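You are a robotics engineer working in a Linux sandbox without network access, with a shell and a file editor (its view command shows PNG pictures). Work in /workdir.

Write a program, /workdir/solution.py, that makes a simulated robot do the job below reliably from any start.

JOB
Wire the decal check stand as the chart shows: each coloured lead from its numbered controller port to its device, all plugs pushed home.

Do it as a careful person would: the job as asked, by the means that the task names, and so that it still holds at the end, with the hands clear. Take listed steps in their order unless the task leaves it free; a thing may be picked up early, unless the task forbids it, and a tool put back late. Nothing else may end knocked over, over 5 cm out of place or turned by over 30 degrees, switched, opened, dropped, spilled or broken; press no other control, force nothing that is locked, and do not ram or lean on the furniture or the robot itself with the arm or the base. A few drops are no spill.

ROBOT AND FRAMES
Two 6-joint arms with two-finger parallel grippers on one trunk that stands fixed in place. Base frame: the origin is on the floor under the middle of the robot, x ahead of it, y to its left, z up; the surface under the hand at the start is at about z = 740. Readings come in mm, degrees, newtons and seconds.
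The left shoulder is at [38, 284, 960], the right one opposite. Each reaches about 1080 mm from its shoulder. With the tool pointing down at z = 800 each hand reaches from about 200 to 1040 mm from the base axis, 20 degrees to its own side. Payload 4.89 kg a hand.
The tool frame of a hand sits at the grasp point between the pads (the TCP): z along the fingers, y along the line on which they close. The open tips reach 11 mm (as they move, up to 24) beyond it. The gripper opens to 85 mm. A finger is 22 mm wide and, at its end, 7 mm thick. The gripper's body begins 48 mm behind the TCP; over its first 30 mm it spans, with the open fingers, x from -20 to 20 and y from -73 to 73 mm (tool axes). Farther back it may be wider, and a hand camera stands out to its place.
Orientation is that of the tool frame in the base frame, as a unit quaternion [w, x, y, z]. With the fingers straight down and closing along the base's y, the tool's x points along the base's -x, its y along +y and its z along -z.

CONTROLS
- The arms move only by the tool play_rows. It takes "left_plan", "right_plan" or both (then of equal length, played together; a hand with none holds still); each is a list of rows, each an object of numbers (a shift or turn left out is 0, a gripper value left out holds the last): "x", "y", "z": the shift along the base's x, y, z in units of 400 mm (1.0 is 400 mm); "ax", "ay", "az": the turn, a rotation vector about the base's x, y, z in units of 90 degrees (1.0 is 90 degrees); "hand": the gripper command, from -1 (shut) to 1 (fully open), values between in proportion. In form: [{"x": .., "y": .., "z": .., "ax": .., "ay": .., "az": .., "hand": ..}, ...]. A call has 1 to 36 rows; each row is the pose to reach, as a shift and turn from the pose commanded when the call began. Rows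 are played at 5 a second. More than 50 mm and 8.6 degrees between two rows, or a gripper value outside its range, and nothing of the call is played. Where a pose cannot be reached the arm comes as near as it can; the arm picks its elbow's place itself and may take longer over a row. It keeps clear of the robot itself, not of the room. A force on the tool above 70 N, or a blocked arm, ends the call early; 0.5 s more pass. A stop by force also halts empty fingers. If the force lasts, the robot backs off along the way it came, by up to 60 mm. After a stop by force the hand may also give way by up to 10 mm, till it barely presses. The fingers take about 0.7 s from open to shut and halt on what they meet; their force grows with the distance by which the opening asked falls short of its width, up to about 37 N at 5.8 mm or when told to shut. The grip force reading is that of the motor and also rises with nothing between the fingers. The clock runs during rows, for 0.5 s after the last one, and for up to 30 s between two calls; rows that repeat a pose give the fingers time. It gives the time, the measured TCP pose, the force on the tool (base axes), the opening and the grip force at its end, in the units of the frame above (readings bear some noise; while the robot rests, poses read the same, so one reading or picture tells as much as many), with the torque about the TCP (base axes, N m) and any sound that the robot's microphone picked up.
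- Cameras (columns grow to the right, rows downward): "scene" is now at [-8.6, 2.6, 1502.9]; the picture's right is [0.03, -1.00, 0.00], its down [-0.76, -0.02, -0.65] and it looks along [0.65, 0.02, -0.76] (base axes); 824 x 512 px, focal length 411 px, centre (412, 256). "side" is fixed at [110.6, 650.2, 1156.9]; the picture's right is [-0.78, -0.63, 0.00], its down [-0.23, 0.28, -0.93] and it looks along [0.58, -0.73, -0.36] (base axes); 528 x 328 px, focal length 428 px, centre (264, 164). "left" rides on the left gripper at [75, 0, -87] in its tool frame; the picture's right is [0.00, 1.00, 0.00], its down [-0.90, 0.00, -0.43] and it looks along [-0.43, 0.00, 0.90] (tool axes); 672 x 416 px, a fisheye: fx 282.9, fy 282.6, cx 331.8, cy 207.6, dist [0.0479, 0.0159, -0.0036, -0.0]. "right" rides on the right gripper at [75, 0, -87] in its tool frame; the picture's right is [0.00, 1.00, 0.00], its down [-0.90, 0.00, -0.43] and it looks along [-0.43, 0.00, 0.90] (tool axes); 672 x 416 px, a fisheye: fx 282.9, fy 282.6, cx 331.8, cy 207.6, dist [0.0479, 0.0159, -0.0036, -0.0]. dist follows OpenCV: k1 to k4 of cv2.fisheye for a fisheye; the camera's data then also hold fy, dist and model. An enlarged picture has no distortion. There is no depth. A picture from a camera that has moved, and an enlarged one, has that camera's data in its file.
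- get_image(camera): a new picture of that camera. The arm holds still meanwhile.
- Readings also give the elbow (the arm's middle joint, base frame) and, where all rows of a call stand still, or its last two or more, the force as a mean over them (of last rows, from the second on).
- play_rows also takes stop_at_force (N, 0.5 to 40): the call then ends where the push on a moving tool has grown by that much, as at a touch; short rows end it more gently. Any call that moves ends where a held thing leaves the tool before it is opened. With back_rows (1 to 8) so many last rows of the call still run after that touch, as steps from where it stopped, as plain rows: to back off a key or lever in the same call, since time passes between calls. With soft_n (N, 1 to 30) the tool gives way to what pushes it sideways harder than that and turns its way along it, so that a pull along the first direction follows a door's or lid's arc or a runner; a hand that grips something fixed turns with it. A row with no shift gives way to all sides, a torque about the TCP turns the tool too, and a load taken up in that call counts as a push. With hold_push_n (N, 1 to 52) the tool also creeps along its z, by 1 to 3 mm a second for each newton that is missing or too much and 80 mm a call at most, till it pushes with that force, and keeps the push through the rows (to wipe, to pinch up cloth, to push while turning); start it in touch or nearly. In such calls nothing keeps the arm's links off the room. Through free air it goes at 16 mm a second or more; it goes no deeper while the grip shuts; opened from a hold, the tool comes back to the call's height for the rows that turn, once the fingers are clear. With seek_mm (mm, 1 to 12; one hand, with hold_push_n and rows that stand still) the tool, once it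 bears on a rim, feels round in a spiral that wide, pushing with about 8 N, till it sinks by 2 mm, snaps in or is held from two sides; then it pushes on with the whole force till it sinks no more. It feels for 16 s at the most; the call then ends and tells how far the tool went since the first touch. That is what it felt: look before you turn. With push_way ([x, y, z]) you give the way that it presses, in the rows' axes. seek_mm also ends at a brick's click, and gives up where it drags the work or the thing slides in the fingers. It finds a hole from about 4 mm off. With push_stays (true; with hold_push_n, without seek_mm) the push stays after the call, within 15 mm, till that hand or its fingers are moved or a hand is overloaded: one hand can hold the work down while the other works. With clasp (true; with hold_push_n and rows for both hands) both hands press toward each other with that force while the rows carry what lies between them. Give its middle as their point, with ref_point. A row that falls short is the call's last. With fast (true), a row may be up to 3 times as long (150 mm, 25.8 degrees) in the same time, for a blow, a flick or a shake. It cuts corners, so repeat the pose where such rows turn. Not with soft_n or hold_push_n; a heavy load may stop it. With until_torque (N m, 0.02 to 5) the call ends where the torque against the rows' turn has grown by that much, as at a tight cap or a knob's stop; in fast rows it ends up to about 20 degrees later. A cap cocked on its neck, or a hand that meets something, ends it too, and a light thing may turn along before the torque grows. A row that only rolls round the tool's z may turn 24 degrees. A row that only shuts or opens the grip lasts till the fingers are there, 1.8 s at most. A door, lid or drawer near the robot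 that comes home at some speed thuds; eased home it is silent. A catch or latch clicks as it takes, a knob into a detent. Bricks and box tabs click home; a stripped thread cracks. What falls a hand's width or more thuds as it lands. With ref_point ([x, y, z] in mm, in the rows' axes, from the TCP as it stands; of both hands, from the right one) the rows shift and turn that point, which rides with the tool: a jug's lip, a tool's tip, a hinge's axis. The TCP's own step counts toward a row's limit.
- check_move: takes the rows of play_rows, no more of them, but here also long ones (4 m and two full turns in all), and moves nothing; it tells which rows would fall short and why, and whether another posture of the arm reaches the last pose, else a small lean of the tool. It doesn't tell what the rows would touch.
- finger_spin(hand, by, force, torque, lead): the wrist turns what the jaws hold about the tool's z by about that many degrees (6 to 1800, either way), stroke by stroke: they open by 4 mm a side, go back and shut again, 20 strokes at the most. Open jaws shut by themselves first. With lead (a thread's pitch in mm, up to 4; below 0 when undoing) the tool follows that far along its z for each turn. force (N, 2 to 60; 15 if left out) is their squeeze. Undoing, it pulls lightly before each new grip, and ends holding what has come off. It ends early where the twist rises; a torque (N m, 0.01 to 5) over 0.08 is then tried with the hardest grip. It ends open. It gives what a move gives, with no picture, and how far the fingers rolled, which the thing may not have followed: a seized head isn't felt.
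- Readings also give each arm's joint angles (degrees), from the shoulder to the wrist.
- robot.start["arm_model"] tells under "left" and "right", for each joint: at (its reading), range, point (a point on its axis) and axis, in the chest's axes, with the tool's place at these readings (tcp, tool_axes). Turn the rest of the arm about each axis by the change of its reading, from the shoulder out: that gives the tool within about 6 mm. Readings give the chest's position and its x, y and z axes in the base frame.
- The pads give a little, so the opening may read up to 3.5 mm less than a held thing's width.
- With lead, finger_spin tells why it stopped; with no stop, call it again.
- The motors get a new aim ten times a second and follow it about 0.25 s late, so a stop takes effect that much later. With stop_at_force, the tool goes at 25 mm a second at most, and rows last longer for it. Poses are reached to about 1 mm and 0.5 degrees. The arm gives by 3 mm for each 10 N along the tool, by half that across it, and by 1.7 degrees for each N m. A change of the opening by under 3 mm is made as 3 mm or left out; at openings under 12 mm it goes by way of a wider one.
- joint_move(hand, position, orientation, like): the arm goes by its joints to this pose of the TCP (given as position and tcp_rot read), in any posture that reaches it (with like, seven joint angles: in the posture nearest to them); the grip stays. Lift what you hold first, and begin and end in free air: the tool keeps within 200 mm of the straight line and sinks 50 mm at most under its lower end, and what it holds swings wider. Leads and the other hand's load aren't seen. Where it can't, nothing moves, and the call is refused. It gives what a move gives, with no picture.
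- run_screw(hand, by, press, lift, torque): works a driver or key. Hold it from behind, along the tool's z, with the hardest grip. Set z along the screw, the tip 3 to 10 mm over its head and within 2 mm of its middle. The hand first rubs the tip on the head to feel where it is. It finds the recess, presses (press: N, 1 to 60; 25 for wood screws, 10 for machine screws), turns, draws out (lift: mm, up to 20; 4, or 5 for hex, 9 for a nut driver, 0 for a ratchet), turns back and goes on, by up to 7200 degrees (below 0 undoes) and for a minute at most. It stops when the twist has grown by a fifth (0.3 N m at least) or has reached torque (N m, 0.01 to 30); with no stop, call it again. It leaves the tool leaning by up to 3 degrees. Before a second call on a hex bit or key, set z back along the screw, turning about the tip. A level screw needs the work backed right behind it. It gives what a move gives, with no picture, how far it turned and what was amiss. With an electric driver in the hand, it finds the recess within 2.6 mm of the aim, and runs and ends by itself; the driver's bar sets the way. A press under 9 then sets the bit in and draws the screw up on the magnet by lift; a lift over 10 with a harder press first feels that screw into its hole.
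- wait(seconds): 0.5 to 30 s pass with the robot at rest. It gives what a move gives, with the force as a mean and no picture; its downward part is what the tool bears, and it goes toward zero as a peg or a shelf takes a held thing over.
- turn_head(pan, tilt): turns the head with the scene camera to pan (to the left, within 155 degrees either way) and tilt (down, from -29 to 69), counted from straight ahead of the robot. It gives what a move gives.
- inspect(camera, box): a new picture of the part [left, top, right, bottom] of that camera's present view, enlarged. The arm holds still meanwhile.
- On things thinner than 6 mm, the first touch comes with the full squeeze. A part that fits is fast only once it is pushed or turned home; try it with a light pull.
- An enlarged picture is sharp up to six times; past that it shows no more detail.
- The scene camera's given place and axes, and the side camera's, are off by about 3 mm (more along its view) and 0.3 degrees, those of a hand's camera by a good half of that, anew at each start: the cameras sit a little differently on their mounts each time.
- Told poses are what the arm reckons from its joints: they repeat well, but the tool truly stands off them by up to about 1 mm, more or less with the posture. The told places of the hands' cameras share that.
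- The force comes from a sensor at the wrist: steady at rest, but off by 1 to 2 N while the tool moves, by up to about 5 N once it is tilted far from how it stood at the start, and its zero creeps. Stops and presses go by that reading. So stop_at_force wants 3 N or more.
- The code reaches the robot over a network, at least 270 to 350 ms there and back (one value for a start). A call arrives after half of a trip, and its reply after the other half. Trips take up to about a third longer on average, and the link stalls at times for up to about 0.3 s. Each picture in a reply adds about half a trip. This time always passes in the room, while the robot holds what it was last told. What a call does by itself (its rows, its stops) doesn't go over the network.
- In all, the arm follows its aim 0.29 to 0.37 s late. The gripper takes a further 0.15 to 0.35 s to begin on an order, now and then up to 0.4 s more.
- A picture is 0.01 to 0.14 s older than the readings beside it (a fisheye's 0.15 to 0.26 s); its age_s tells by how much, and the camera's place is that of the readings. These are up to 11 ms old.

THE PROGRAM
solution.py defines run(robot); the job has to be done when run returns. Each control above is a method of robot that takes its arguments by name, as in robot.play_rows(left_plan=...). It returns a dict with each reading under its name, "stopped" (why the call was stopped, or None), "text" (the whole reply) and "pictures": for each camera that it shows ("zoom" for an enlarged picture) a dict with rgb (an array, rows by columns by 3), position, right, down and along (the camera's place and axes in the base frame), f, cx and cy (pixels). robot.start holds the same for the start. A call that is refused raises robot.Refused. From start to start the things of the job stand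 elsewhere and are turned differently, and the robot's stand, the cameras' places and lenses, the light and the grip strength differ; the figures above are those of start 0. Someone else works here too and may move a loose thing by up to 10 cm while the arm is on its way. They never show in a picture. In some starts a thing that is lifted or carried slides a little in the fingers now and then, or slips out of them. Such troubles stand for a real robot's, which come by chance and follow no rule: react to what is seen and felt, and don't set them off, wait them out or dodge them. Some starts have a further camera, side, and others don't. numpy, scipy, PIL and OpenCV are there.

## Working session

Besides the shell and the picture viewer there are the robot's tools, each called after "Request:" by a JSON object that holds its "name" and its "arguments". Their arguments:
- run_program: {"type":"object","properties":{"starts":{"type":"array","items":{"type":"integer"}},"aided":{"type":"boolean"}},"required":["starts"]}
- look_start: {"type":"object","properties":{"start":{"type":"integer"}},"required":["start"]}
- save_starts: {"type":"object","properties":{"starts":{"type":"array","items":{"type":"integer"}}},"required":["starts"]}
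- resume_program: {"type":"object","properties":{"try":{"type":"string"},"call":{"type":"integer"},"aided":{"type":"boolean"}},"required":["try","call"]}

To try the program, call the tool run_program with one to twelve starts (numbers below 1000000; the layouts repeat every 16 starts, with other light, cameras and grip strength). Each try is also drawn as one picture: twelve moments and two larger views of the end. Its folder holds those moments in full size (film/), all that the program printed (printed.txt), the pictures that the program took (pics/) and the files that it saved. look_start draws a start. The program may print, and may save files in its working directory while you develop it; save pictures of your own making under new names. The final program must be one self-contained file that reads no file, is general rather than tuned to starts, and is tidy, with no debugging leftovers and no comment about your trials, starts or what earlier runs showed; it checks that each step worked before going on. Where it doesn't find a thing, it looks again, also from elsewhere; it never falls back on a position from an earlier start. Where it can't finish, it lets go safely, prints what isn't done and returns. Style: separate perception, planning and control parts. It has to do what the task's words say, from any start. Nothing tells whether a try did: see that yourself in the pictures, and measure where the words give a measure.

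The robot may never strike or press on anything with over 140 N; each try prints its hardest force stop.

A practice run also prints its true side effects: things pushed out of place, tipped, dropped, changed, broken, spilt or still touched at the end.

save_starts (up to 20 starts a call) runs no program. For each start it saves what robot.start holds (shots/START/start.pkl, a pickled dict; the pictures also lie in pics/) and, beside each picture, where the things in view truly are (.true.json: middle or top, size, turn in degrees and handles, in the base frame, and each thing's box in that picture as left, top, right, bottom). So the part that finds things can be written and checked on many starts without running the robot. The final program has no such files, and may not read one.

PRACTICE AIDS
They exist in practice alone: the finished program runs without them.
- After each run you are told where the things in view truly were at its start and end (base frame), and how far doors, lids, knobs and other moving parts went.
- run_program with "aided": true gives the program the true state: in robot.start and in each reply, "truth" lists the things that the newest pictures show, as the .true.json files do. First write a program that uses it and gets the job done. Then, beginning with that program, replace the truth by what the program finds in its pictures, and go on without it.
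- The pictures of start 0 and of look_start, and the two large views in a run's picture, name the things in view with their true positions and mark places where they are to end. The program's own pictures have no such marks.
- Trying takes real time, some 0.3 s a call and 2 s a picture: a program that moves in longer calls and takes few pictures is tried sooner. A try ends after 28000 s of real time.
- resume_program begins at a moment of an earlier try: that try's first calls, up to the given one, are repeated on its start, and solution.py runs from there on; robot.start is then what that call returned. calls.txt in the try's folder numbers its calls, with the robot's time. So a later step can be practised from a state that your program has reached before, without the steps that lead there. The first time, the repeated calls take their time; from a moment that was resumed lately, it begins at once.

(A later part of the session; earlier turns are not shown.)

```bash
cd /workdir; cat src/d_plan.py
```

```text
# ---------------------------------------------------------------------------- planning: poses and reach

LEAN = 3.0                  # keeps the wrist back from the devices
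FINGER_WIDTH = 22.0
FINGER_THICKNESS = 7.0
FINGER_REACH = 24.0         # of the nearly shut tips beyond the TCP
ARM_AXES = {"left": np.array([60.0, 420.0]), "right": np.array([60.0, -420.0])}      # about which the arms swing
LEAST_REACH = 305.0         # from that axis, with the tool pointing down
MOST_REACH = {790.0: 920.0, 860.0: 910.0, 940.0: 888.0, 1120.0: 790.0}                # by the TCP's height
LYING_Z = TABLE_Z + BODY_HEIGHT / 2


@dataclass
class Pose:
    position: np.ndarray
    yaw: float
    lean: float = LEAN

    @property
    def rotation(self):
        return tool_rotation(self.yaw, self.lean)

    def shifted(self, shift):
        return replace(self, position=self.position + shift)

    def at_height(self, z):
        return self.shifted((z - self.position[2]) * UP)

    def towards(self, other, part):
        return Pose(*(mine + part * (its - mine) for mine, its in
                      ((self.position, other.position), (self.yaw, other.yaw), (self.lean, other.lean))))


def pose_of_tips(place, yaw, lean=LEAN):
    """The pose that puts the middle of the nearly shut finger tips at a place."""
    return Pose(place - tool_rotation(yaw, lean).apply([0, 0, FINGER_REACH]), yaw, lean)


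def in_tool(plug, position, rotation):
    return replace(plug, place=rotation.inv().apply(plug.place - position), axes=rotation.inv().apply(plug.axes))


def in_room(held, position, rotation):
    return replace(held, place=position + rotation.apply(held.place), axes=rotation.apply(held.axes))


def aim_plug(held, tip, yaw, pitch=0.0):
    """The pose that holds a plug along `yaw`, nose up by `pitch`, with its tip at a place; `held` is in tool axes."""
    lean = float(np.clip(np.degrees(np.arctan2(held.axes[0, 2], -held.axes[0, 0])) + pitch, -6, 22))
    return Pose(tip - tool_rotation(yaw, lean).apply(held.tip), yaw, lean)


def spare_reach(hand, places):
    """How far the places lie within the ring in which a hand can work."""
    distance = np.linalg.norm(places[..., :2] - ARM_AXES[hand], axis=-1)
    return np.minimum(MOST_REACH[790.0] - distance, distance - LEAST_REACH)


def shared_reach(*places):
    """The spare reach of the hand that is best for all these places (or arrays of places)."""
    return np.max([np.min(np.broadcast_arrays(*(spare_reach(hand, p) for p in places)), axis=0) for hand in HANDS], axis=0)


def best_hand(*places):
    return max(HANDS, key=lambda hand: min(spare_reach(hand, place) for place in places))


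def within_reach(hand, pose):
    """A pose in free air, drawn in as far as the arm needs it."""
    out = np.r_[pose.position[:2] - ARM_AXES[hand], 0]
    most = np.interp(pose.position[2], list(MOST_REACH), list(MOST_REACH.values()))
    return pose.shifted(out * (np.clip(np.linalg.norm(out), LEAST_REACH, most) / np.linalg.norm(out) - 1))


def wrist_yaw(hand, place, yaw):
    """The yaw, counted the way round that the wrist can turn to it."""
    out = place[:2] - ARM_AXES[hand]
    bearing = yaw_of(out) + (-10 if hand == "right" else 10)
    return bearing + wrap(yaw - bearing)


# ---------------------------------------------------------------------------- planning: grasps

PINCH_OPENING = 15.0
LITTLE = 4                  # mm2 of clutter that count as none


@dataclass
class Grasp:
    """How the fingers take a plug or a cord; it isn't `free` if they would be stopped or take more."""
    pose: Pose
    opening: float
    free: bool = True
    cost: float = 0.0
    cord_index: int = 0         # the point of the cord that is pinched


def hand_has_room(stand, place, yaw):
    """Whether a hand that reaches down here keeps off the stand and the plugs in it."""
    turn, gap = np.radians(yaw - stand.yaw), stand.gap(place)
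    if gap < 24 + 33 * abs(np.sin(turn)) + 70 * max(-np.cos(turn), 0):
        return False
    return all(np.hypot(max(gap - 28, 0), stand.side(place) - stand.side(port.place)) > 38
               for port in stand.ports if port.done)


def easy_yaw(stand, yaw):
    """This yaw or its opposite, whichever faces the stand."""
    return stand.yaw + wrap(2 * (yaw - stand.yaw)) / 2


def finger_zone(opening):
    """Along and across: what the fingers land on or sweep together."""
    along, across = FINGER_WIDTH / 2 + 1.5, opening / 2 + FINGER_THICKNESS + 1.5
    return (-along, along), (-across, across)


def grasp_plug(stand, obstacles, plug, ahead, yaw):
    """The best grasp so far ahead of a plug's middle; the tips stay above the cords that lie beside it."""
    half, along = plug.kind.width / 2, FINGER_WIDTH / 2 + 3
    on_it = obstacles.area(plug.place, plug.yaw, (ahead - along, ahead + along), (2.5 - half, half - 2.5))
    grasps = []
    for play, aside in ((6, 0), (4, 0), (5, 2.5), (5, -2.5), (2.5, 0)):
        place, opening = plug.place + [ahead, aside, 0] @ plug.axes, 2 * (half + play)
        beside, bulk = (obstacles.area(place, yaw, *finger_zone(opening), layer) for layer in ("all", "plugs"))
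        caught = obstacles.area(place, yaw, *finger_zone(opening - FINGER_THICKNESS), "raised")
        place[2] = TABLE_Z + (CORD_WIDTH + 0.6 if beside > LITTLE else 1.5)
        in_the_way = on_it + 3 * (bulk + caught) + 500 * (not hand_has_room(stand, place, yaw))
        cost = (0.05 * (6 - play) + 0.04 * abs(aside) + (beside > LITTLE) * (0.4 + beside / 300)
                + (in_the_way > LITTLE) * (1.5 + in_the_way / 100))
        grasps.append(Grasp(pose_of_tips(place, yaw), opening, in_the_way <= LITTLE, cost))
    return min(grasps, key=lambda grasp: grasp.cost)


def plan_grasp(stand, obstacles, plug):
    """The grasp with which a plug is lifted and plugged in."""
    grasps = [(grasp_plug(stand, obstacles, plug, ahead, plug.yaw), ahead) for ahead in (-3.0, 1.0, -7.0)]
    grasp = min(grasps, key=lambda pair: pair[0].cost + 0.05 * abs(pair[1] + 3))[0]
    if obstacles.area(plug.place, plug.yaw, (0, BODY_LENGTH / 2 + plug.kind.nose - 3), (-1.5, 1.5)) > 2 * LITTLE:
        return replace(grasp, free=False, cost=grasp.cost + 1)
    return grasp


def pinch_cord(stand, obstacles, cord, index):
    """The grasp of a cord at one of its points."""
    before, after = cord[index] - cord[index - 3], cord[index + 3] - cord[index]
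    yaw = easy_yaw(stand, yaw_of(before + after))
    place = np.array([*cord[index - 2:index + 3, :2].mean(0), TABLE_Z + 0.8])
    clutter = (obstacles.area(place, yaw, *finger_zone(PINCH_OPENING))
               + 500 * (not hand_has_room(stand, place, yaw) or stand.gap(place) > stand.room - 12))
    cost = (0.4 + index * CORD_STEP / 150 + (clutter > LITTLE) * (1.5 + clutter / 60)
            + abs(wrap(yaw_of(after) - yaw_of(before))) / 60)
    return Grasp(pose_of_tips(place, yaw, 0.0), PINCH_OPENING, clutter <= LITTLE, cost, index)


# ---------------------------------------------------------------------------- planning: moving a plug on the table

COVERED, UNCOVERED = 36.0, 48.0         # from a plug's middle to the V of a finished cord
DRAG_STEP = 5.0
NUDGE = 48.0


@dataclass
class Shift:
    """Slide a plug along the table: by itself, by the cord behind it or with the shut fingers."""
    grasp: Grasp
    way: np.ndarray
    cost: float
    lift: float = 0.0           # of the fingers in the middle of the way


@dataclass
class Step:
    """Put a loose end into its port; or else lay it at `rest` for later, or `draw` its lead out from under others."""
    end: LooseEnd
    port: Port
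    rest: np.ndarray = None
    draw: Shift = None
    cost: float = 0.0


def stray(stand, places, axes):
    """How far plugs at these places, pointing along the axes, lie outside where they can be seen and taken."""
    gap, half_width = stand.gap(places), max(abs(stand.side(port.place)) for port in stand.ports) + 55
    off_edge = np.maximum(gap, stand.gap(places - 45 * axes)) + 45 - stand.room
    near_arm = [LEAST_REACH + 15 - np.linalg.norm(places[..., :2] - axis, axis=-1) for axis in ARM_AXES.values()]
    return np.maximum([75 - gap, off_edge, np.abs(stand.side(places)) - half_width, *near_arm], 0).sum(0)


def resting_cost(stand, obstacles, colour, places, axes):
    """How badly a plug would lie at these places, pointing along the axes."""
    crowding = sum(np.maximum(room - obstacles.distance(places + ahead * axes), 0)
                   for ahead, room in ((-24, 10), (-3, 26), (22, 12)))
    taut = sum(np.maximum(np.linalg.norm(places - stand.home(port).tail, axis=-1) - CORD_LENGTH + 50, 0)
               for port in stand.seated(colour))
    return crowding / 6 + (stray(stand, places, axes) + taut) / 10


def laying_costs(view, obstacles, step, earlier, moves):
    """For each move, how badly a plug would then lie while the earlier leads are wired."""
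    stand, plug, bend = view.stand, step.end.plug, step.end.cord[-1]
    places, way, home = plug.place + moves, np.linalg.norm(moves, axis=1), stand.home(step.port).place
    cost = (resting_cost(stand, obstacles, plug.colour, places, plug.axes[0])
            + 0.3 * (way > 1) + way / 200 + (way / 170) ** 2 + np.linalg.norm(places - home, axis=1) / 1500
            + np.maximum(np.linalg.norm(plug.place - bend) - 30 - np.linalg.norm(places - bend, axis=1), 0) / 60
            + 50 * (shared_reach(places, plug.place) < 0) + (0.8 if earlier else 20) * (shared_reach(places, home) < 5))
    for colour in earlier:
        cost += np.clip((UNCOVERED - stand.off_cord(colour, places)) / 8, 0, 3.5 if stand.free(colour) else 1)
    for other in (other.place for other in view.known if other.colour != plug.colour):
        part = np.clip((places - bend) @ (other - bend) / (np.sum((places - bend) ** 2, axis=1) + 1), 0, 1)
        cost += np.maximum(28 - np.linalg.norm(bend + part[:, None] * (places - bend) - other, axis=1), 0) / 14
        cost += np.maximum(46 - np.linalg.norm(places - other, axis=1), 0) / 25
    return cost


def plan_rest(view, steps, earlier):
    """The step that lays one of a lead's plugs aside, with room left for the other; its cost is less the gain."""
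    moves = level_sheet(np.zeros(3), view.stand.yaw, (-160, 160), (-320, 320), 8.0).points().reshape(-1, 3)
    way = np.linalg.norm(moves, axis=1)
    obstacles = view.obstacles(*(step.end for step in steps))
    costs = [laying_costs(view, obstacles, step, earlier, moves) for step in steps]
    bend = np.mean([step.end.cord[-1] for step in steps], axis=0)

    def squeeze(right, left):
        """High where the plugs would lie close together or with their cord crossed."""
        apart = np.cross(right - bend, left - bend)[..., 2] / (np.linalg.norm(right - bend, axis=-1) + 1)
        return np.clip((24 - apart) / 8, 0, 3) + np.maximum(46 - np.linalg.norm(left - right, axis=-1), 0) / 15

    options = []
    for index, step in enumerate(steps):
        places, cost = step.end.plug.place + moves, costs[index] + 99 * (way < 14)
        if len(steps) == 2:
            other, turn = steps[1 - index].end.plug.place, slice(None, None, 1 - 2 * index)
            cost = cost + squeeze(*(places, other)[turn])
            best = np.argsort(cost)[:300]
            places = places[best]
            cost = cost[best] + np.min(costs[1 - index] + squeeze(*(places[:, None], other + moves)[turn]), axis=1)
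        options.append(replace(step, rest=places[cost.argmin()], cost=cost.min() - np.sum(costs, axis=0)[way.argmin()]))
    return min(options, key=lambda step: step.cost)


def trail(chain, ways):
    """Drag the first point of a chain along each of the ways; yields how the chains lie after each step."""
    links = np.linalg.norm(np.diff(chain, axis=0), axis=1)
    chains = np.repeat(chain[None], len(ways), axis=0)
    while True:
        chains[:, 0] += DRAG_STEP * ways
        for k, link in enumerate(links):
            chains[:, k + 1] = chains[:, k] + link * unit(chains[:, k + 1] - chains[:, k])
        yield chains


def shifts(stand, obstacles, end, grasp, whim):
    """For one grasp, the best shift of each length."""
    plug, cord, index = end.plug, end.cord, grasp.cord_index
    turns = np.arange(-75, 76, 15) if index else np.arange(-180, 180, 20)
    ways = heading(turns + (yaw_of(cord[index + 3] - cord[index - 3]) if index else plug.yaw))
    chain = np.vstack([cord[index:0:-2], cord[0], plug.place]) * [1, 1, 0] + LYING_Z * UP
    on_the_way = grasp.cost + 0.6 * np.sin(np.radians(turns)) ** 2 + whim(len(turns))
    for count, chains in zip(range(1, 19 if plug.score else 41), trail(chain, ways)):
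        fingers = grasp.pose.position + count * DRAG_STEP * ways
        if index:
            places, axes = chains[:, -1], unit(chains[:, -1] - chains[:, -2])
        else:
            places, axes = plug.place + count * DRAG_STEP * ways, plug.axes[0]
        on_the_way = (on_the_way + 0.04 + 0.2 * (obstacles.distance(fingers) < 13)
                      + 0.08 * (obstacles.distance(places - BODY_LENGTH / 2 * axes) < 7))
        cost = (on_the_way + resting_cost(stand, obstacles, plug.colour, places, axes)
                + np.maximum(70 - stand.gap(fingers), 0) / 10 + 9 * (shared_reach(fingers, grasp.pose.position) < 0))
        if count >= 5:
            yield Shift(grasp, count * DRAG_STEP * ways[cost.argmin()], cost.min())


def nudges(stand, obstacles, plug, yaw, whim):
    """Pushes at a plug's nose that take it out from beside another plug."""
    if obstacles.area(plug.place, plug.yaw, (-12, 12), (-24, 24), "plugs") <= LITTLE:
        return
    way = -NUDGE * plug.axes[0]
    for aside in (-3, 3):
        place = plug.tip + [FINGER_WIDTH / 2 + 4, aside, 1.5 - BODY_HEIGHT / 2] @ plug.axes
        clutter = obstacles.area(place, plug.yaw, (-NUDGE, FINGER_WIDTH / 2 + 2), (-8, 8))
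        if hand_has_room(stand, place, yaw):
            cost = 2.2 + clutter / 80 + stray(stand, plug.place + way, plug.axes[0]) / 25 + whim(1)[0]
            yield Shift(Grasp(pose_of_tips(place, yaw), 0.0), way, cost)


def whims(tries):
    """A source of random costs that grow with the tries, so that what failed isn't done the same way again."""
    chance = np.random.default_rng(tries)
    return lambda count: min(0.7 * tries, 3.0) * (chance.random(count) + chance.random())


def plan_shift(stand, near, wide, end, tries):
    """The short slide that frees a plug from what lies on or beside it.

    `near` holds the obstacles as seen from close by, `wide` those on the whole table.
    """
    plug, cord, whim = end.plug, end.cord, whims(tries)
    yaw = easy_yaw(stand, plug.yaw)
    grasps = [grasp_plug(stand, near, plug, ahead, yaw) for ahead in (-3, -11, -19, -28, 7, 15) if plug.score]
    grasps += [pinch_cord(stand, near, cord, index) for index in range(3, min(len(cord) - 3, 30), 2)]
    options = [shift for grasp in sorted(grasps, key=lambda grasp: grasp.cost)[:8]
               for shift in shifts(stand, wide, end, grasp, whim)]
    return min([*options, *nudges(stand, near, plug, yaw, whim)], key=lambda shift: shift.cost, default=None)


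# ---------------------------------------------------------------------------- planning: drawing a lead out

MOST_DRAWS = 3


def draw_by(view, obstacles, grasp, touches, whim):
    """The best pull with one grasp, to the free strip along the table's edge.

    `touches` holds, for each place where the lead touches a finished cord: that place, the way
    along the lead towards the grasp, and the length that trails from the grasp on that side.
    """
    stand, start = view.stand, grasp.pose.position
    goals = level_sheet(stand.at(stand.room - 50, 0, start[2]), stand.yaw, (0, 40), (-460, 460), 20.0).points().reshape(-1, 3)
    paths, lengths = np.linspace(start, goals, 60), np.linalg.norm(goals - start, axis=1)

    def among_cords(points):
        return np.clip(1 - np.min([stand.off_cord(colour, points) for colour in stand.finished()], axis=0) / 25, 0, 1)

    def snagging(place, way, length):
        """High where the lead is pulled round the cord, or would still lie among the finished ones."""
        out = unit((goals - place) * [1, 1, 0])
        trailing = np.linspace(goals, goals - (length + 50) * out, 12)
        left_in = np.maximum(length + 70 - np.linalg.norm(goals - place, axis=1), 0)
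        return 1.8 * np.maximum(0.7 - out @ way, 0) + (left_in + among_cords(trailing).mean(0) * length) / 70

    rough = 0.002 + 0.03 * among_cords(paths) + 0.01 * (obstacles.distance(paths) < 13)
    cost = (grasp.cost + lengths * rough.mean(0) + np.max([snagging(*touch) for touch in touches], axis=0)
            + np.maximum(35 - obstacles.distance(goals), 0) / 12 + stray(stand, goals, np.zeros(3)) / 10
            + 3 * view.touches(stand.finished(), paths).any(0) + whim(len(goals))
            + 50 * (shared_reach(goals, start) < 0) + 50 * (lengths < 50))
    return Shift(grasp, goals[cost.argmin()] - start, cost.min(), BODY_HEIGHT)


def plan_draw(view, ends, tries):
    """The pull that takes a loose lead out from under or through the finished cords; None if it lies clear of them."""
    stand, whim, touches = view.stand, whims(tries), []
    for end in ends:
        line = np.vstack([end.plug.tail, end.cord])
        for k in np.flatnonzero(view.touches(stand.finished(), line))[::3]:
            inward = line[min(k + 3, len(line) - 1)] - (line[k - 3] if k > 3 else end.plug.place)
            touches.append((end, k, line[k], unit(inward * [1, 1, 0])))
    if not touches:
        return None
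    others, options = view.obstacles(*ends), []
    for end in ends:
        obstacles, cord = view.obstacles(end), view.on_table(end.cord)
        grasps = [grasp_plug(stand, obstacles, end.plug, ahead, easy_yaw(stand, end.plug.yaw)) for ahead in (-3, -11, 5)]
        for grasp in grasps + [pinch_cord(stand, obstacles, cord, k) for k in range(4, len(cord) - 3, 3)]:
            along = grasp.cord_index * CORD_STEP
            seen_from_grasp = [(place, inward, CORD_LENGTH - along) if other is not end
                               else (place, inward, along) if k <= grasp.cord_index
                               else (place, -inward, CORD_LENGTH - along) for other, k, place, inward in touches]
            grasp.cost += 0.5 * bool(along) - along / 150 + 3 * (not grasp.free)
            options.append(draw_by(view, others, grasp, seen_from_grasp, whim))
    return min(options, key=lambda shift: shift.cost)


# ---------------------------------------------------------------------------- planning: the order

@dataclass
class Record:
    """The order of the leads as last planned, and for each port what has been tried with its plug."""
    order: tuple = ()
    setbacks: Counter = field(default_factory=Counter)
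    shifts: Counter = field(default_factory=Counter)
    rests: Counter = field(default_factory=Counter)
    draws: Counter = field(default_factory=Counter)         # by colour

    def tries(self, port):
        return self.setbacks[port] + self.shifts[port] + max(self.rests[port] - 3, 0)


def plan_order(stand, loose, record):
    """The leads' colours in the order that has the fewest plugs moved aside and takes upper leads first."""
    places = level_sheet(stand.at(0, 0, LYING_Z), stand.yaw, (-stand.room, 0), (-500, 500), 10.0).points()
    places = places[stray(stand, places, heading(stand.yaw)) == 0]
    uncovered = {colour: stand.off_cord(colour, places) > UNCOVERED for colour in COLOURS}
    clear = {colour: cdist(places, np.vstack([np.vstack([end.plug.place, end.cord]) for end in ends])).min(1) > 26
             for colour, ends in loose.items()}
    finished = stand.finished()
    covering = {end: {colour for colour in loose if stand.off_cord(colour, end.plug.place) < COVERED}
                for ends in loose.values() for end in ends}

    @lru_cache(maxsize=None)
    def moving_cost(end, earlier, lying):
        free = np.all([uncovered[c] for c in (*earlier, *finished)] + [clear[c] for c in lying - {end.plug.colour}], axis=0)
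        way = np.linalg.norm(places[free] - end.plug.place, axis=1).min(initial=200)
        return 0.5 + way / 200 + (way / 100) ** 2

    def order_cost(order):
        ports = stand.free(order[0])
        cost = (1.2 * max(min(map(record.tries, ports)) - 2, 0) - 6 * (len(ports) == 1)
                - 1.5 * (order == tuple(filter(loose.get, record.order))))
        for turn, colour in enumerate(order):
            for end in loose[colour]:
                moved_at = [k for k in range(turn) if order[k] in covering[end]]
                if moved_at:
                    cost += moving_cost(end, frozenset(order[:turn]), frozenset(order[moved_at[0]:]))
                cost += sum(1.4 - distance / 200 + 2 * (distance < 10) for distance, other in end.crossings
                            if other in order[turn:])
        return cost

    return min(permutations(loose), key=order_cost)


def pair_up(stand, ends):
    """A step to its port for each end of a lead, such that the cord needn't cross itself."""
    ports = stand.free(ends[0].plug.colour)
    if len(ends) < len(ports):
        ports.sort(key=lambda port: np.linalg.norm(port.place - ends[0].plug.place))
    ends = sorted(ends, key=lambda end: stand.side(end.cord[len(end.cord) // 2:]).mean())
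    return [Step(end, port) for end, port in zip(ends, ports)]


def plug_in_cost(view, step, other):
    """Low for the end that is easy to take, near its port, and whose cord won't come over the other plug."""
    stand, end, plug = view.stand, step.end, step.end.plug
    grasp = plan_grasp(stand, view.obstacles(end.stump(80)), plug)
    cost = (min(grasp.cost, 2.0) + np.linalg.norm(plug.place - step.port.place) / 400
            + 2 * (plug.score < 0.2) + 1.0 * (shared_reach(plug.place, stand.home(step.port).place) < 0))
    if other is not step:
        cord = stand.home(step.port).tail - 45 * heading(stand.yaw) - end.cord[-1]
        to_the_left = (other.end.plug.place - end.cord[-1]) @ heading(yaw_of(cord) + 90)
        cost += np.clip((30 - to_the_left * np.sign(stand.side(other.port.place) - stand.side(step.port.place))) / 12, 0, 3)
    return cost


def plan_step(view, record):
    """The next step, or None: plug the first lead in, once it lies free and the plugs it would cover are laid aside."""
    stand, loose = view.stand, view.loose_ends()
    if not loose:
        return None
    order = record.order = plan_order(stand, loose, record)
    steps = {colour: pair_up(stand, ends) for colour, ends in loose.items()}
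    log("order", *order)
    pair, draws = steps[order[0]], record.draws[order[0]]

    draw = plan_draw(view, loose[order[0]], draws) if len(pair) == 2 and draws < MOST_DRAWS else None
    if draw is not None:
        return replace(pair[0], draw=draw)
    rests = [plan_rest(view, steps[colour], set(COLOURS) - set(order[turn:])) for turn, colour in enumerate(order)
             if turn and all(step.end.plug.score > 0.25 and record.rests[step.port] < 3 for step in steps[colour])
             and any(stand.off_cord(order[0], step.end.plug.place) < COVERED for step in steps[colour])]
    if any(step.cost < -0.2 for step in rests):
        return min(rests, key=lambda step: step.cost)
    step, _ = min(zip(pair, pair[::-1]), key=lambda two: plug_in_cost(view, *two) + 0.7 * record.tries(two[0].port))
    return step if shared_reach(step.end.plug.place, stand.home(step.port).place) >= 0 else plan_rest(view, pair, ())
```

```bash
cd /workdir; ls runs/016_start136 runs/016_start136/pics; cat runs/016_start136/printed.txt | tail -40; cat solution.py | tail -50
```

```text
runs/016_start136:
calls.txt
film
film.png
pics
printed.txt
solution.py

runs/016_start136/pics:
236_left.json
236_left.png
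237_zoom.json
237_zoom.png
238_scene.json
238_scene.png
239_zoom.json
239_zoom.png
248_zoom.json
248_zoom.png
249_zoom.json
249_zoom.png
time: 598.0
left_position: [772.2, 150.9, 772.1]
left_tcp_rot: [0.023, -0.383, 0.924, 0.009]
left_contact_force: [1.2, 0.3, 1.1]
left_torque: [0.02, 0.18, 0.01]
left_gripper_width: 28.4
left_grasp_force: 0.0
left_joint angles: [11.3, 49.6, 0.0, 75.4, 126.5, 92.4, 56.2]
left_elbow: [375.8, 350.0, 1236.0]
right_position: [520.4, -579.5, 1119.5]
right_tcp_rot: [0.026, 0.001, 1.0, 0.001]
right_contact_force: [0.4, -0.2, 0.9]
right_torque: [0.04, 0.05, 0.01]
right_gripper_width: 23.2
right_grasp_force: 0.1
right_joint angles: [-36.0, -4.7, 0.0, 98.6, 96.3, 88.2, -35.9]
right_elbow: [36.0, -394.0, 1384.0]
left joints allow a turn about the tool's z of: [230.0, -110.0]
chest position: [0.1, -0.2, 960.0]
chest axes: [[1.0, 0.0, 0.0], [0.0, 1.0, 0.0], [0.0, 0.0, 1.0]]
head pan, tilt: [-5.0, 47.0]
stopped in row 4 (left hand): the force on the tool changed by as much as was asked; the commanded pose now lies on the row's line, as far along as the tool got
[772.2, 150.9, 772.0] [0.8, 0.1, 2.0] [0.05, 0.18, 0.01] 28.4 None
[772.2, 150.8, 771.9] [1.1, 0.1, 3.6] [0.06, 0.26, 0.02] 28.4 None
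[772.2, 150.8, 771.9] [0.6, -0.3, 3.9] [0.12, 0.19, 0.01] 28.4 None
[772.4, 150.7, 771.8] [1.1, -0.1, 6.2] [0.08, 0.3, 0.02] 28.4 None
[772.5, 151.0, 771.7] [0.1, -1.0, 7.8] [0.05, 0.29, 0.05] 28.4 None
[772.4, 151.0, 771.7] [1.7, 0.0, 9.4] [0.13, 0.29, 0.0] 28.4 None
[772.3, 151.0, 771.7] [1.9, -0.4, 9.5] [0.18, 0.37, 0.01] 28.4 None
[772.9, 150.8, 771.4] [0.8, -0.2, 11.7] [0.13, 0.42, 0.04] 28.8 None
import numpy as np
def run(robot):
    r=robot.start
    print(r['text'][:1500])
    robot.get_image(camera='left')
    robot.inspect(camera='left',box=[230,150,440,330])
    o=robot.get_image(camera='scene')['pictures']['scene']
    q=np.array([o['right'],o['down'],o['along']])@(np.array([772,151,770.])-o['position']); u,v=q[:2]/q[2]*o['f']+[o['cx'],o['cy']]
    robot.inspect(camera='scene',box=[int(u-60),int(v-55),int(u+60),int(v+25)])
    for k in range(8):
        r=robot.play_rows(left_plan=[{'z':-0.8/400}]*4)
        print(r['left_position'],r['left_contact_force'],r['left_torque'],r['left_gripper_width'],r['stopped'])
    robot.inspect(camera='left',box=[230,150,440,330])
    robot.inspect(camera='scene',box=[int(u-60),int(v-55),int(u+60),int(v+25)])
```

View /workdir/runs/016_start136/pics/237_zoom.png

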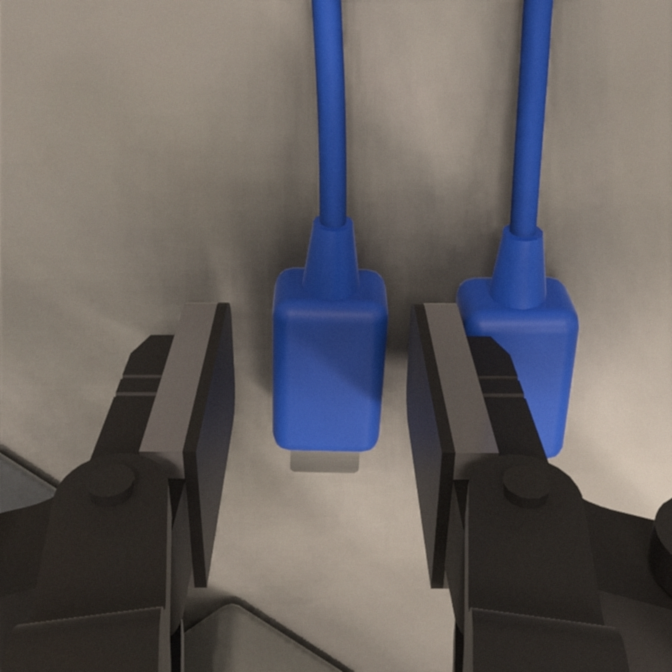

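View /workdir/runs/016_start136/pics/239_zoom.png

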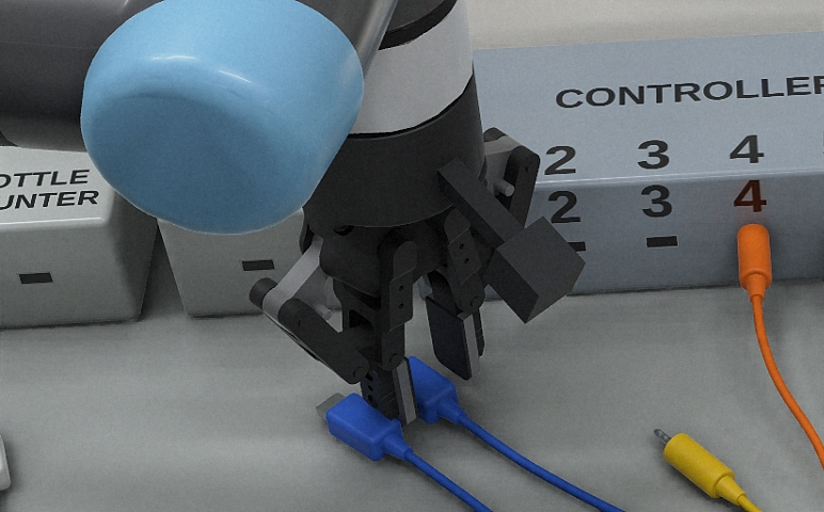

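```bash
cd /workdir; cat src/b_stand.py
```

```text
# ---------------------------------------------------------------------------- perception: the stand

@dataclass(eq=False)
class Port:
    name: str
    kind: Kind
    place: np.ndarray                               # as the head sees it
    seen_by: dict = field(default_factory=dict)     # hand -> place as that hand's camera sees it
    colour: str = ""
    done: bool = False


@dataclass
class Stand:
    """The row of ports; `yaw` points into them."""
    middle: np.ndarray
    yaw: float
    controller: list
    devices: list
    room: float = 0.0           # from the ports to the table's front edge

    @property
    def ports(self):
        return self.controller + self.devices

    def seated(self, colour):
        """The ports that hold a plug of this colour."""
        return [port for port in self.ports if port.colour == colour and port.done]

    def free(self, colour):
        """The ports that wait for a plug of this colour, from the right to the left."""
        return sorted((port for port in self.ports if port.colour == colour and not port.done),
                      key=lambda port: self.side(port.place))

    def finished(self):
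        """The colours of the leads that have both plugs in."""
        return [colour for colour in COLOURS if not self.free(colour)]

    def home(self, port, hand=None):
        """The port's plug as it sits when it is pushed home."""
        place = port.seen_by.get(hand, port.place) - BODY_LENGTH / 2 * heading(self.yaw)
        return Plug(port.colour, port.kind, place, level_axes(self.yaw))

    def gap(self, points):
        """How far the points lie in front of the ports."""
        return (self.middle - points) @ heading(self.yaw)

    def side(self, points):
        """How far the points lie to the left of the stand's middle."""
        return (points - self.middle) @ heading(self.yaw + 90)

    def at(self, gap, side, z):
        point = self.middle - gap * heading(self.yaw) + side * heading(self.yaw + 90)
        return np.array([point[0], point[1], z])

    def off_cord(self, colour, points):
        """How far the points lie outside the V in which a cord hangs when both its plugs are in."""
        sides = [self.side(port.place) for port in self.ports if port.colour == colour]
        half = np.ptp(sides) / 2
        depth = np.sqrt(max(CORD_LENGTH ** 2 / 4 - half ** 2, 1))
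        aside, out = np.abs(self.side(points) - np.mean(sides)) - half, self.gap(points) - BODY_LENGTH - SLEEVE_LENGTH
        slanting = (aside * depth + (out - 20) * half) / np.hypot(depth, half)
        return np.max([aside, slanting, out - depth], axis=0)


def darkness(image, size):
    """How much darker than its surroundings each pixel of a mark under `size` pixels is (0..1)."""
    grey = cv2.GaussianBlur(image.mean(2), (0, 0), 0.8)
    ground = cv2.morphologyEx(grey, cv2.MORPH_CLOSE, np.ones((size, size), np.uint8))
    return (ground - grey) / (ground + 1.0)


def colour_likeness(image, grey):
    """For each hue band how surely a pixel has it (0..1); the colour cast is taken from `grey`."""
    balanced = np.ascontiguousarray(image / np.maximum(grey, 1.0), dtype=np.float32)
    hue, saturation, value = cv2.split(cv2.cvtColor(balanced, cv2.COLOR_RGB2HSV))
    hue = np.where(hue > 300, hue - 360, hue)
    vivid = np.clip((saturation - 0.22) / 0.32, 0, 1) * (saturation * value > 0.1)
    return {name: vivid * ((hue >= low) & (hue < high)) for name, (low, high) in HUES.items()}


def find_controller(picture):
    """Places where the blue-grey controller may stand, the likeliest first."""
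    sheet = level_sheet((TABLE_Z + BOX_HEIGHT - 10) * UP, 0, (300, 1300), (-800, 800), 5.0)
    image = cv2.GaussianBlur(picture.sample(sheet.points()), (0, 0), 1) + 1
    light = image.mean(2)
    lit = light > 0.6 * np.percentile(light, 75)
    blueness = (image[..., 2] - image[..., 0]) / (image[..., 2] + image[..., 0])
    blueness -= np.median(blueness[lit])
    tinted = (lit & (blueness > 0.03) & (blueness < 0.17)).astype(np.float32)
    score = cv2.blur(tinted, (52, 22)) - 0.8 * cv2.blur(tinted, (110, 60))
    places = []
    while len(places) < 2 and score.max() > 0.3:
        row, col = np.unravel_index(score.argmax(), score.shape)
        places.append(sheet.point(row, col))
        score[max(row - 25, 0):row + 25, max(col - 40, 0):col + 40] = 0
    return places


def find_holes(picture, sheet, tallest):
    """Small lone dark marks on a sheet whose columns run along the row of ports: (place, area)."""
    image = picture.sample(sheet.points())
    dark = darkness(image, sheet.cells(tallest + 4))
    dark[ndimage.maximum_filter(image.max(2) == 0, 7)] = 0
    labels, _ = ndimage.label(dark > 0.2)
    holes, pad, beside = [], sheet.cells(1.5), sheet.cells(8)
    for index, (rows, cols) in enumerate(ndimage.find_objects(labels), 1):
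        height, width = (rows.stop - rows.start) * sheet.step, (cols.stop - cols.start) * sheet.step
        if not (2 <= height <= tallest and 2.5 <= width <= 19) or min(rows.start, cols.start) < pad:
            continue
        band = labels[rows, max(cols.start - beside, 0):cols.stop + beside]
        if np.mean((band != 0) & (band != index)) > 0.03 or np.mean(labels[rows, cols] == index) < 0.55:
            continue
        patch = dark[rows.start - pad:rows.stop + pad, cols.start - pad:cols.stop + pad]
        if patch.max() < 0.3:
            continue
        weight = np.clip((patch / patch.max() - 0.35) / 0.3, 0, 1)
        row, col = ndimage.center_of_mass(weight)
        holes.append((sheet.point(rows.start - pad + row, cols.start - pad + col),
                      weight.sum() * sheet.step ** 2))
    return holes


def find_stand(pictures, near):
    """The stand from enlarged head pictures: a straight row of ports, the controller's evenly spaced."""
    sheet = level_sheet([near[0], near[1], TABLE_Z + PORT_HEIGHT], 0, (-170, 70), (-520, 520), 0.5)
    holes = []
    for picture in pictures:
        for place, area in find_holes(picture, sheet, 13):
            sight = place - picture.position
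            if all(np.linalg.norm(place - other) > 8 for other, _ in holes):
                holes.append((place, area * abs(sight[2] / sight[0])))
    holes.sort(key=lambda hole: -hole[0][1])
    places = np.array([place for place, _ in holes])
    for i, j in zip(*np.triu_indices(len(holes), 2 * PORT_COUNT - 1)):
        yaw = yaw_of(places[i] - places[j]) - 90
        row = np.flatnonzero(np.abs((places - places[i]) @ heading(yaw)) < 3.5)
        if len(row) != 2 * PORT_COUNT:
            continue
        steps = np.linalg.norm(np.diff(places[row], axis=0), axis=1)
        runs = np.lib.stride_tricks.sliding_window_view(steps, PORT_COUNT - 1)
        first = int(np.argmin(runs.max(1)))
        if np.ptp(runs[first]) > 4:
            continue
        ports = [Port("", min(KINDS, key=lambda kind: abs(np.log(kind.port_area / holes[k][1]))), places[k])
                 for k in row]
        controller, devices = ports[first:first + PORT_COUNT], ports[:first] + ports[first + PORT_COUNT:]
        if sorted(p.kind.name for p in controller) != sorted(p.kind.name for p in devices):
            continue
        for number, (port, device) in enumerate(zip(controller, devices), 1):
            port.name, device.name = f"controller port {number}", f"device {number} from the left"
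        return Stand(np.mean([p.place for p in controller], axis=0), yaw, controller, devices)
    return None


def measure_room(picture, stand):
    """How far the table reaches from the ports towards the robot."""
    sheet = level_sheet(stand.at(0, 0, TABLE_Z), stand.yaw + 180, (100, 450), (-350, 350), 2.0)
    light = np.median(picture.sample(sheet.points()).mean(2), axis=1)
    beyond = np.flatnonzero(light < 0.82 * np.median(light[:50]))
    return float(stand.gap(sheet.point(beyond[0] if len(beyond) else len(light), 0)))


def locate_ports(stand, pictures):
    """The ports' places by triangulation from one hand's pictures, or None."""
    across = heading(stand.yaw + 90)
    origins, holes = [], []
    for picture in pictures:
        origin = stand.at(0, stand.side(picture.position), stand.middle[2])
        for place, _ in find_holes(picture, Sheet(origin, UP, across, (-24, 24), (-240, 240), 0.4), 9.5):
            origins.append(picture.position)
            holes.append(place)
    if len(holes) < 6:
        return None
    origins, ways = np.array(origins), np.array(holes) - origins
    level = origins + ways * ((stand.middle[2] - origins[:, 2]) / ways[:, 2])[:, None]
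    offsets = level[:, None] - [port.place for port in stand.ports]
    index = np.linalg.norm(offsets, axis=2).argmin(1)
    offsets = offsets[np.arange(len(index)), index]
    apart = np.abs((offsets[:, None] - offsets) @ level_axes(stand.yaw).T)
    agree = (apart[..., 0] < 5) & (apart[..., 1] < 14)
    kept = agree[agree.sum(1).argmax()]
    index, origins, ways = index[kept], origins[kept], unit(ways[kept])
    if len(index) < 6 or np.sum(np.bincount(index) > 1) < 2:
        return None
    sides = np.array([stand.side(port.place) for port in stand.ports])

    def places(x):
        return (stand.middle + x[:3] @ [heading(stand.yaw), across, UP]
                + np.outer(sides * (1 + x[4] / 300) + x[5:], heading(stand.yaw + 90 + x[3])))

    def misses(x):
        return np.r_[np.cross(places(x)[index] - origins, ways).ravel(), 0.15 * x[5:], 0.05 * x[4]]

    fit = least_squares(misses, np.zeros(5 + len(sides)), loss="soft_l1", f_scale=0.4)
    miss = np.linalg.norm(fit.fun[:3 * len(index)].reshape(-1, 3), axis=1)
    return places(fit.x) if np.percentile(miss, 80) < 1.0 else None


# ---------------------------------------------------------------------------- perception: the chart

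def lettering(dark):
    """The print in a darkness image as one strip of fixed size: its words in reading order, or None."""
    ink = dark > 0.45 * dark.max()
    lines = [line for line, in ndimage.find_objects(ndimage.label(ink.mean(1) > 0.04)[0])]
    if not lines or dark.max() < 0.25:
        return None
    tallest = max(line.stop - line.start for line in lines)
    strips = []
    for line in lines:
        height = line.stop - line.start
        if height < 0.6 * tallest:
            continue
        used = ndimage.binary_closing(np.pad(ink[line].any(0), height), np.ones(max(height // 5, 1)))
        strip = dark[line][:, used[height:-height]]
        strips.append(cv2.resize(strip, (max(16 * strip.shape[1] // height, 1), 16), interpolation=cv2.INTER_AREA))
    strip = cv2.GaussianBlur(cv2.resize(np.hstack(strips), (128, 16), interpolation=cv2.INTER_AREA), (0, 0), 1.5)
    strip = strip - strip.mean(1, keepdims=True)
    return strip / (np.linalg.norm(strip) + 1e-9)


def read_label(stand, device, pictures):
    """The name that is printed on top of a device."""
    origin = device.place + (BOX_HEIGHT - PORT_HEIGHT) * UP
    picture = min(pictures, key=lambda p: np.abs(p.project(origin) / p.size - 0.5).max())
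    sheet = Sheet(origin, -heading(stand.yaw), -heading(stand.yaw + 90), (-50, -2), (-38, 38), 0.25)
    dark = darkness(picture.sample(sheet.points()), sheet.cells(5))
    labels, _ = ndimage.label(dark > 0.45 * dark.max())
    for index in np.unique(np.r_[labels[0], labels[:, 0], labels[:, -1]]):
        if index:
            dark[labels == index] = 0
    return lettering(dark)


def chart_bars(image):
    """The drawn leads that have a hue: (colour, left end, right end) in pixels, from the top down."""
    bars = []
    for colour, likeness in colour_likeness(image, np.median(image, axis=(0, 1))).items():
        labels, _ = ndimage.label(likeness > 0.25)
        found = []
        for index, (rows, cols) in enumerate(ndimage.find_objects(labels), 1):
            width = cols.stop - cols.start
            if width > 0.1 * image.shape[1] and width > 3.5 * (rows.stop - rows.start):
                v, u = np.nonzero(labels == index)
                line = np.polyfit(u, v, 1)
                found.append((width, [np.array([x, np.polyval(line, x)]) for x in (u.min(), u.max())]))
        if found:
            bars.append((colour, *max(found, key=lambda bar: bar[0])[1]))
    return sorted(bars, key=lambda bar: bar[2][1])


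def read_chart(picture):
    """The chart's rows from port 1 on: (colour, the device's name as lettering), or None."""
    image = cv2.GaussianBlur(picture.rgb.astype(np.float32), (0, 0), 0.7)
    bars = chart_bars(image)
    if len(bars) != len(HUES):
        return None
    drops = np.diff([right[1] for _, _, right in bars])
    slots = np.r_[0, np.cumsum(np.round(drops / np.median(drops)))].astype(int)
    if slots[-1] >= PORT_COUNT:
        return None
    ends = np.polyfit(slots, [np.r_[left, right] for _, left, right in bars], 2)

    def row_darkness(slot, start, stop):
        """A strip along a row, from `start` to `stop` bar lengths beyond the bar's right end."""
        left, right = np.polyval(ends, slot).reshape(2, 2)
        down = np.polyval(ends, slot + 0.5)[2:] - np.polyval(ends, slot - 0.5)[2:]
        grid = (right + np.linspace(start, stop, 420)[None, :, None] * (right - left)
                + np.linspace(-0.42, 0.42, 64)[:, None, None] * down).astype(np.float32)
        return darkness(cv2.remap(image, grid[..., 0], grid[..., 1], cv2.INTER_LINEAR,
                                  borderMode=cv2.BORDER_REPLICATE), 15)

    free = [s for s in range(slots[-1] - PORT_COUNT + 1, PORT_COUNT) if s not in slots]
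    white = max(free, key=lambda s: np.median(row_darkness(s, -0.8, -0.2), axis=1).max())
    rows = sorted([(white, "white"), *zip(slots, (bar[0] for bar in bars))])
    chart = [(colour, lettering(row_darkness(slot, 0.025, 0.86))) for slot, colour in rows]
    return None if any(name is None for _, name in chart) else chart


def assign_colours(stand, chart, labels):
    """Give each port its lead's colour by matching the chart's names to the devices' labels."""
    if chart is None or any(label is None for label in labels):
        return False
    likeness = np.array([[max(np.sum(name * np.roll(label, shift, 1)) for shift in range(-2, 3))
                          - 2.0 * (port.kind != device.kind)
                          for device, label in zip(stand.devices, labels)]
                         for port, (_, name) in zip(stand.controller, chart)])
    rows, cols = linear_sum_assignment(-likeness)
    if likeness[rows, cols].min() < -1 or likeness[rows, cols].mean() < 0.45:
        return False
    for row, col in zip(rows, cols):
        stand.controller[row].colour = stand.devices[col].colour = chart[row][0]
    return True


# ---------------------------------------------------------------------------- perception: the hand cameras

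def finger_edges():
    """Points on the outline of the wide open fingers, and the ways outward from them, in tool axes."""
    edges = (((9.5, 43.5, 9.4), (9.5, 48.0, 9.4), (0.6, 0, 0.8), 10),
             ((5, 42.5, 10.3), (-5, 42.5, 10.3), (0, -1, 0), 10),
             ((-11, 42.5, 3), (-11, 42.5, -18), (0, -1, 0), 14))
    points = np.vstack([np.linspace(start, stop, count) for start, stop, _, count in edges])
    ways = np.vstack([np.tile(way, (count, 1)) for _, _, way, count in edges])
    return np.vstack([points, points * [1, -1, 1]]), np.vstack([ways, ways * [1, -1, 1]])


def camera_error(views):
    """How far a hand's camera sits from its told place (tool axes), by where it sees the fingers.

    `views` holds (picture, tool position, tool rotation).
    """
    points, ways = finger_edges()
    greys = [np.log(cv2.GaussianBlur(picture.rgb.mean(2), (0, 0), 0.8) + 60) for picture, _, _ in views]

    def contrast(errors):
        total = 0.0
        for (picture, position, rotation), grey in zip(views, greys):
            outside, inside = (
                ndimage.map_coordinates(grey, picture.project(
                    position + (points + side * ways - errors[:, None]) @ rotation.as_matrix().T).T[::-1], order=1)
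                for side in (0.4, -0.4))
            total = total + np.minimum(outside - inside, 0.5).mean(0)
        return total

    best = np.zeros(3)
    for reach, step in ((6.0, 0.5), (0.7, 0.1)):
        line = np.arange(-reach, reach + step / 2, step)
        errors = best + np.stack(np.meshgrid(line, line, line), -1).reshape(-1, 3)
        best = errors[contrast(errors).argmax()]
    return best
```

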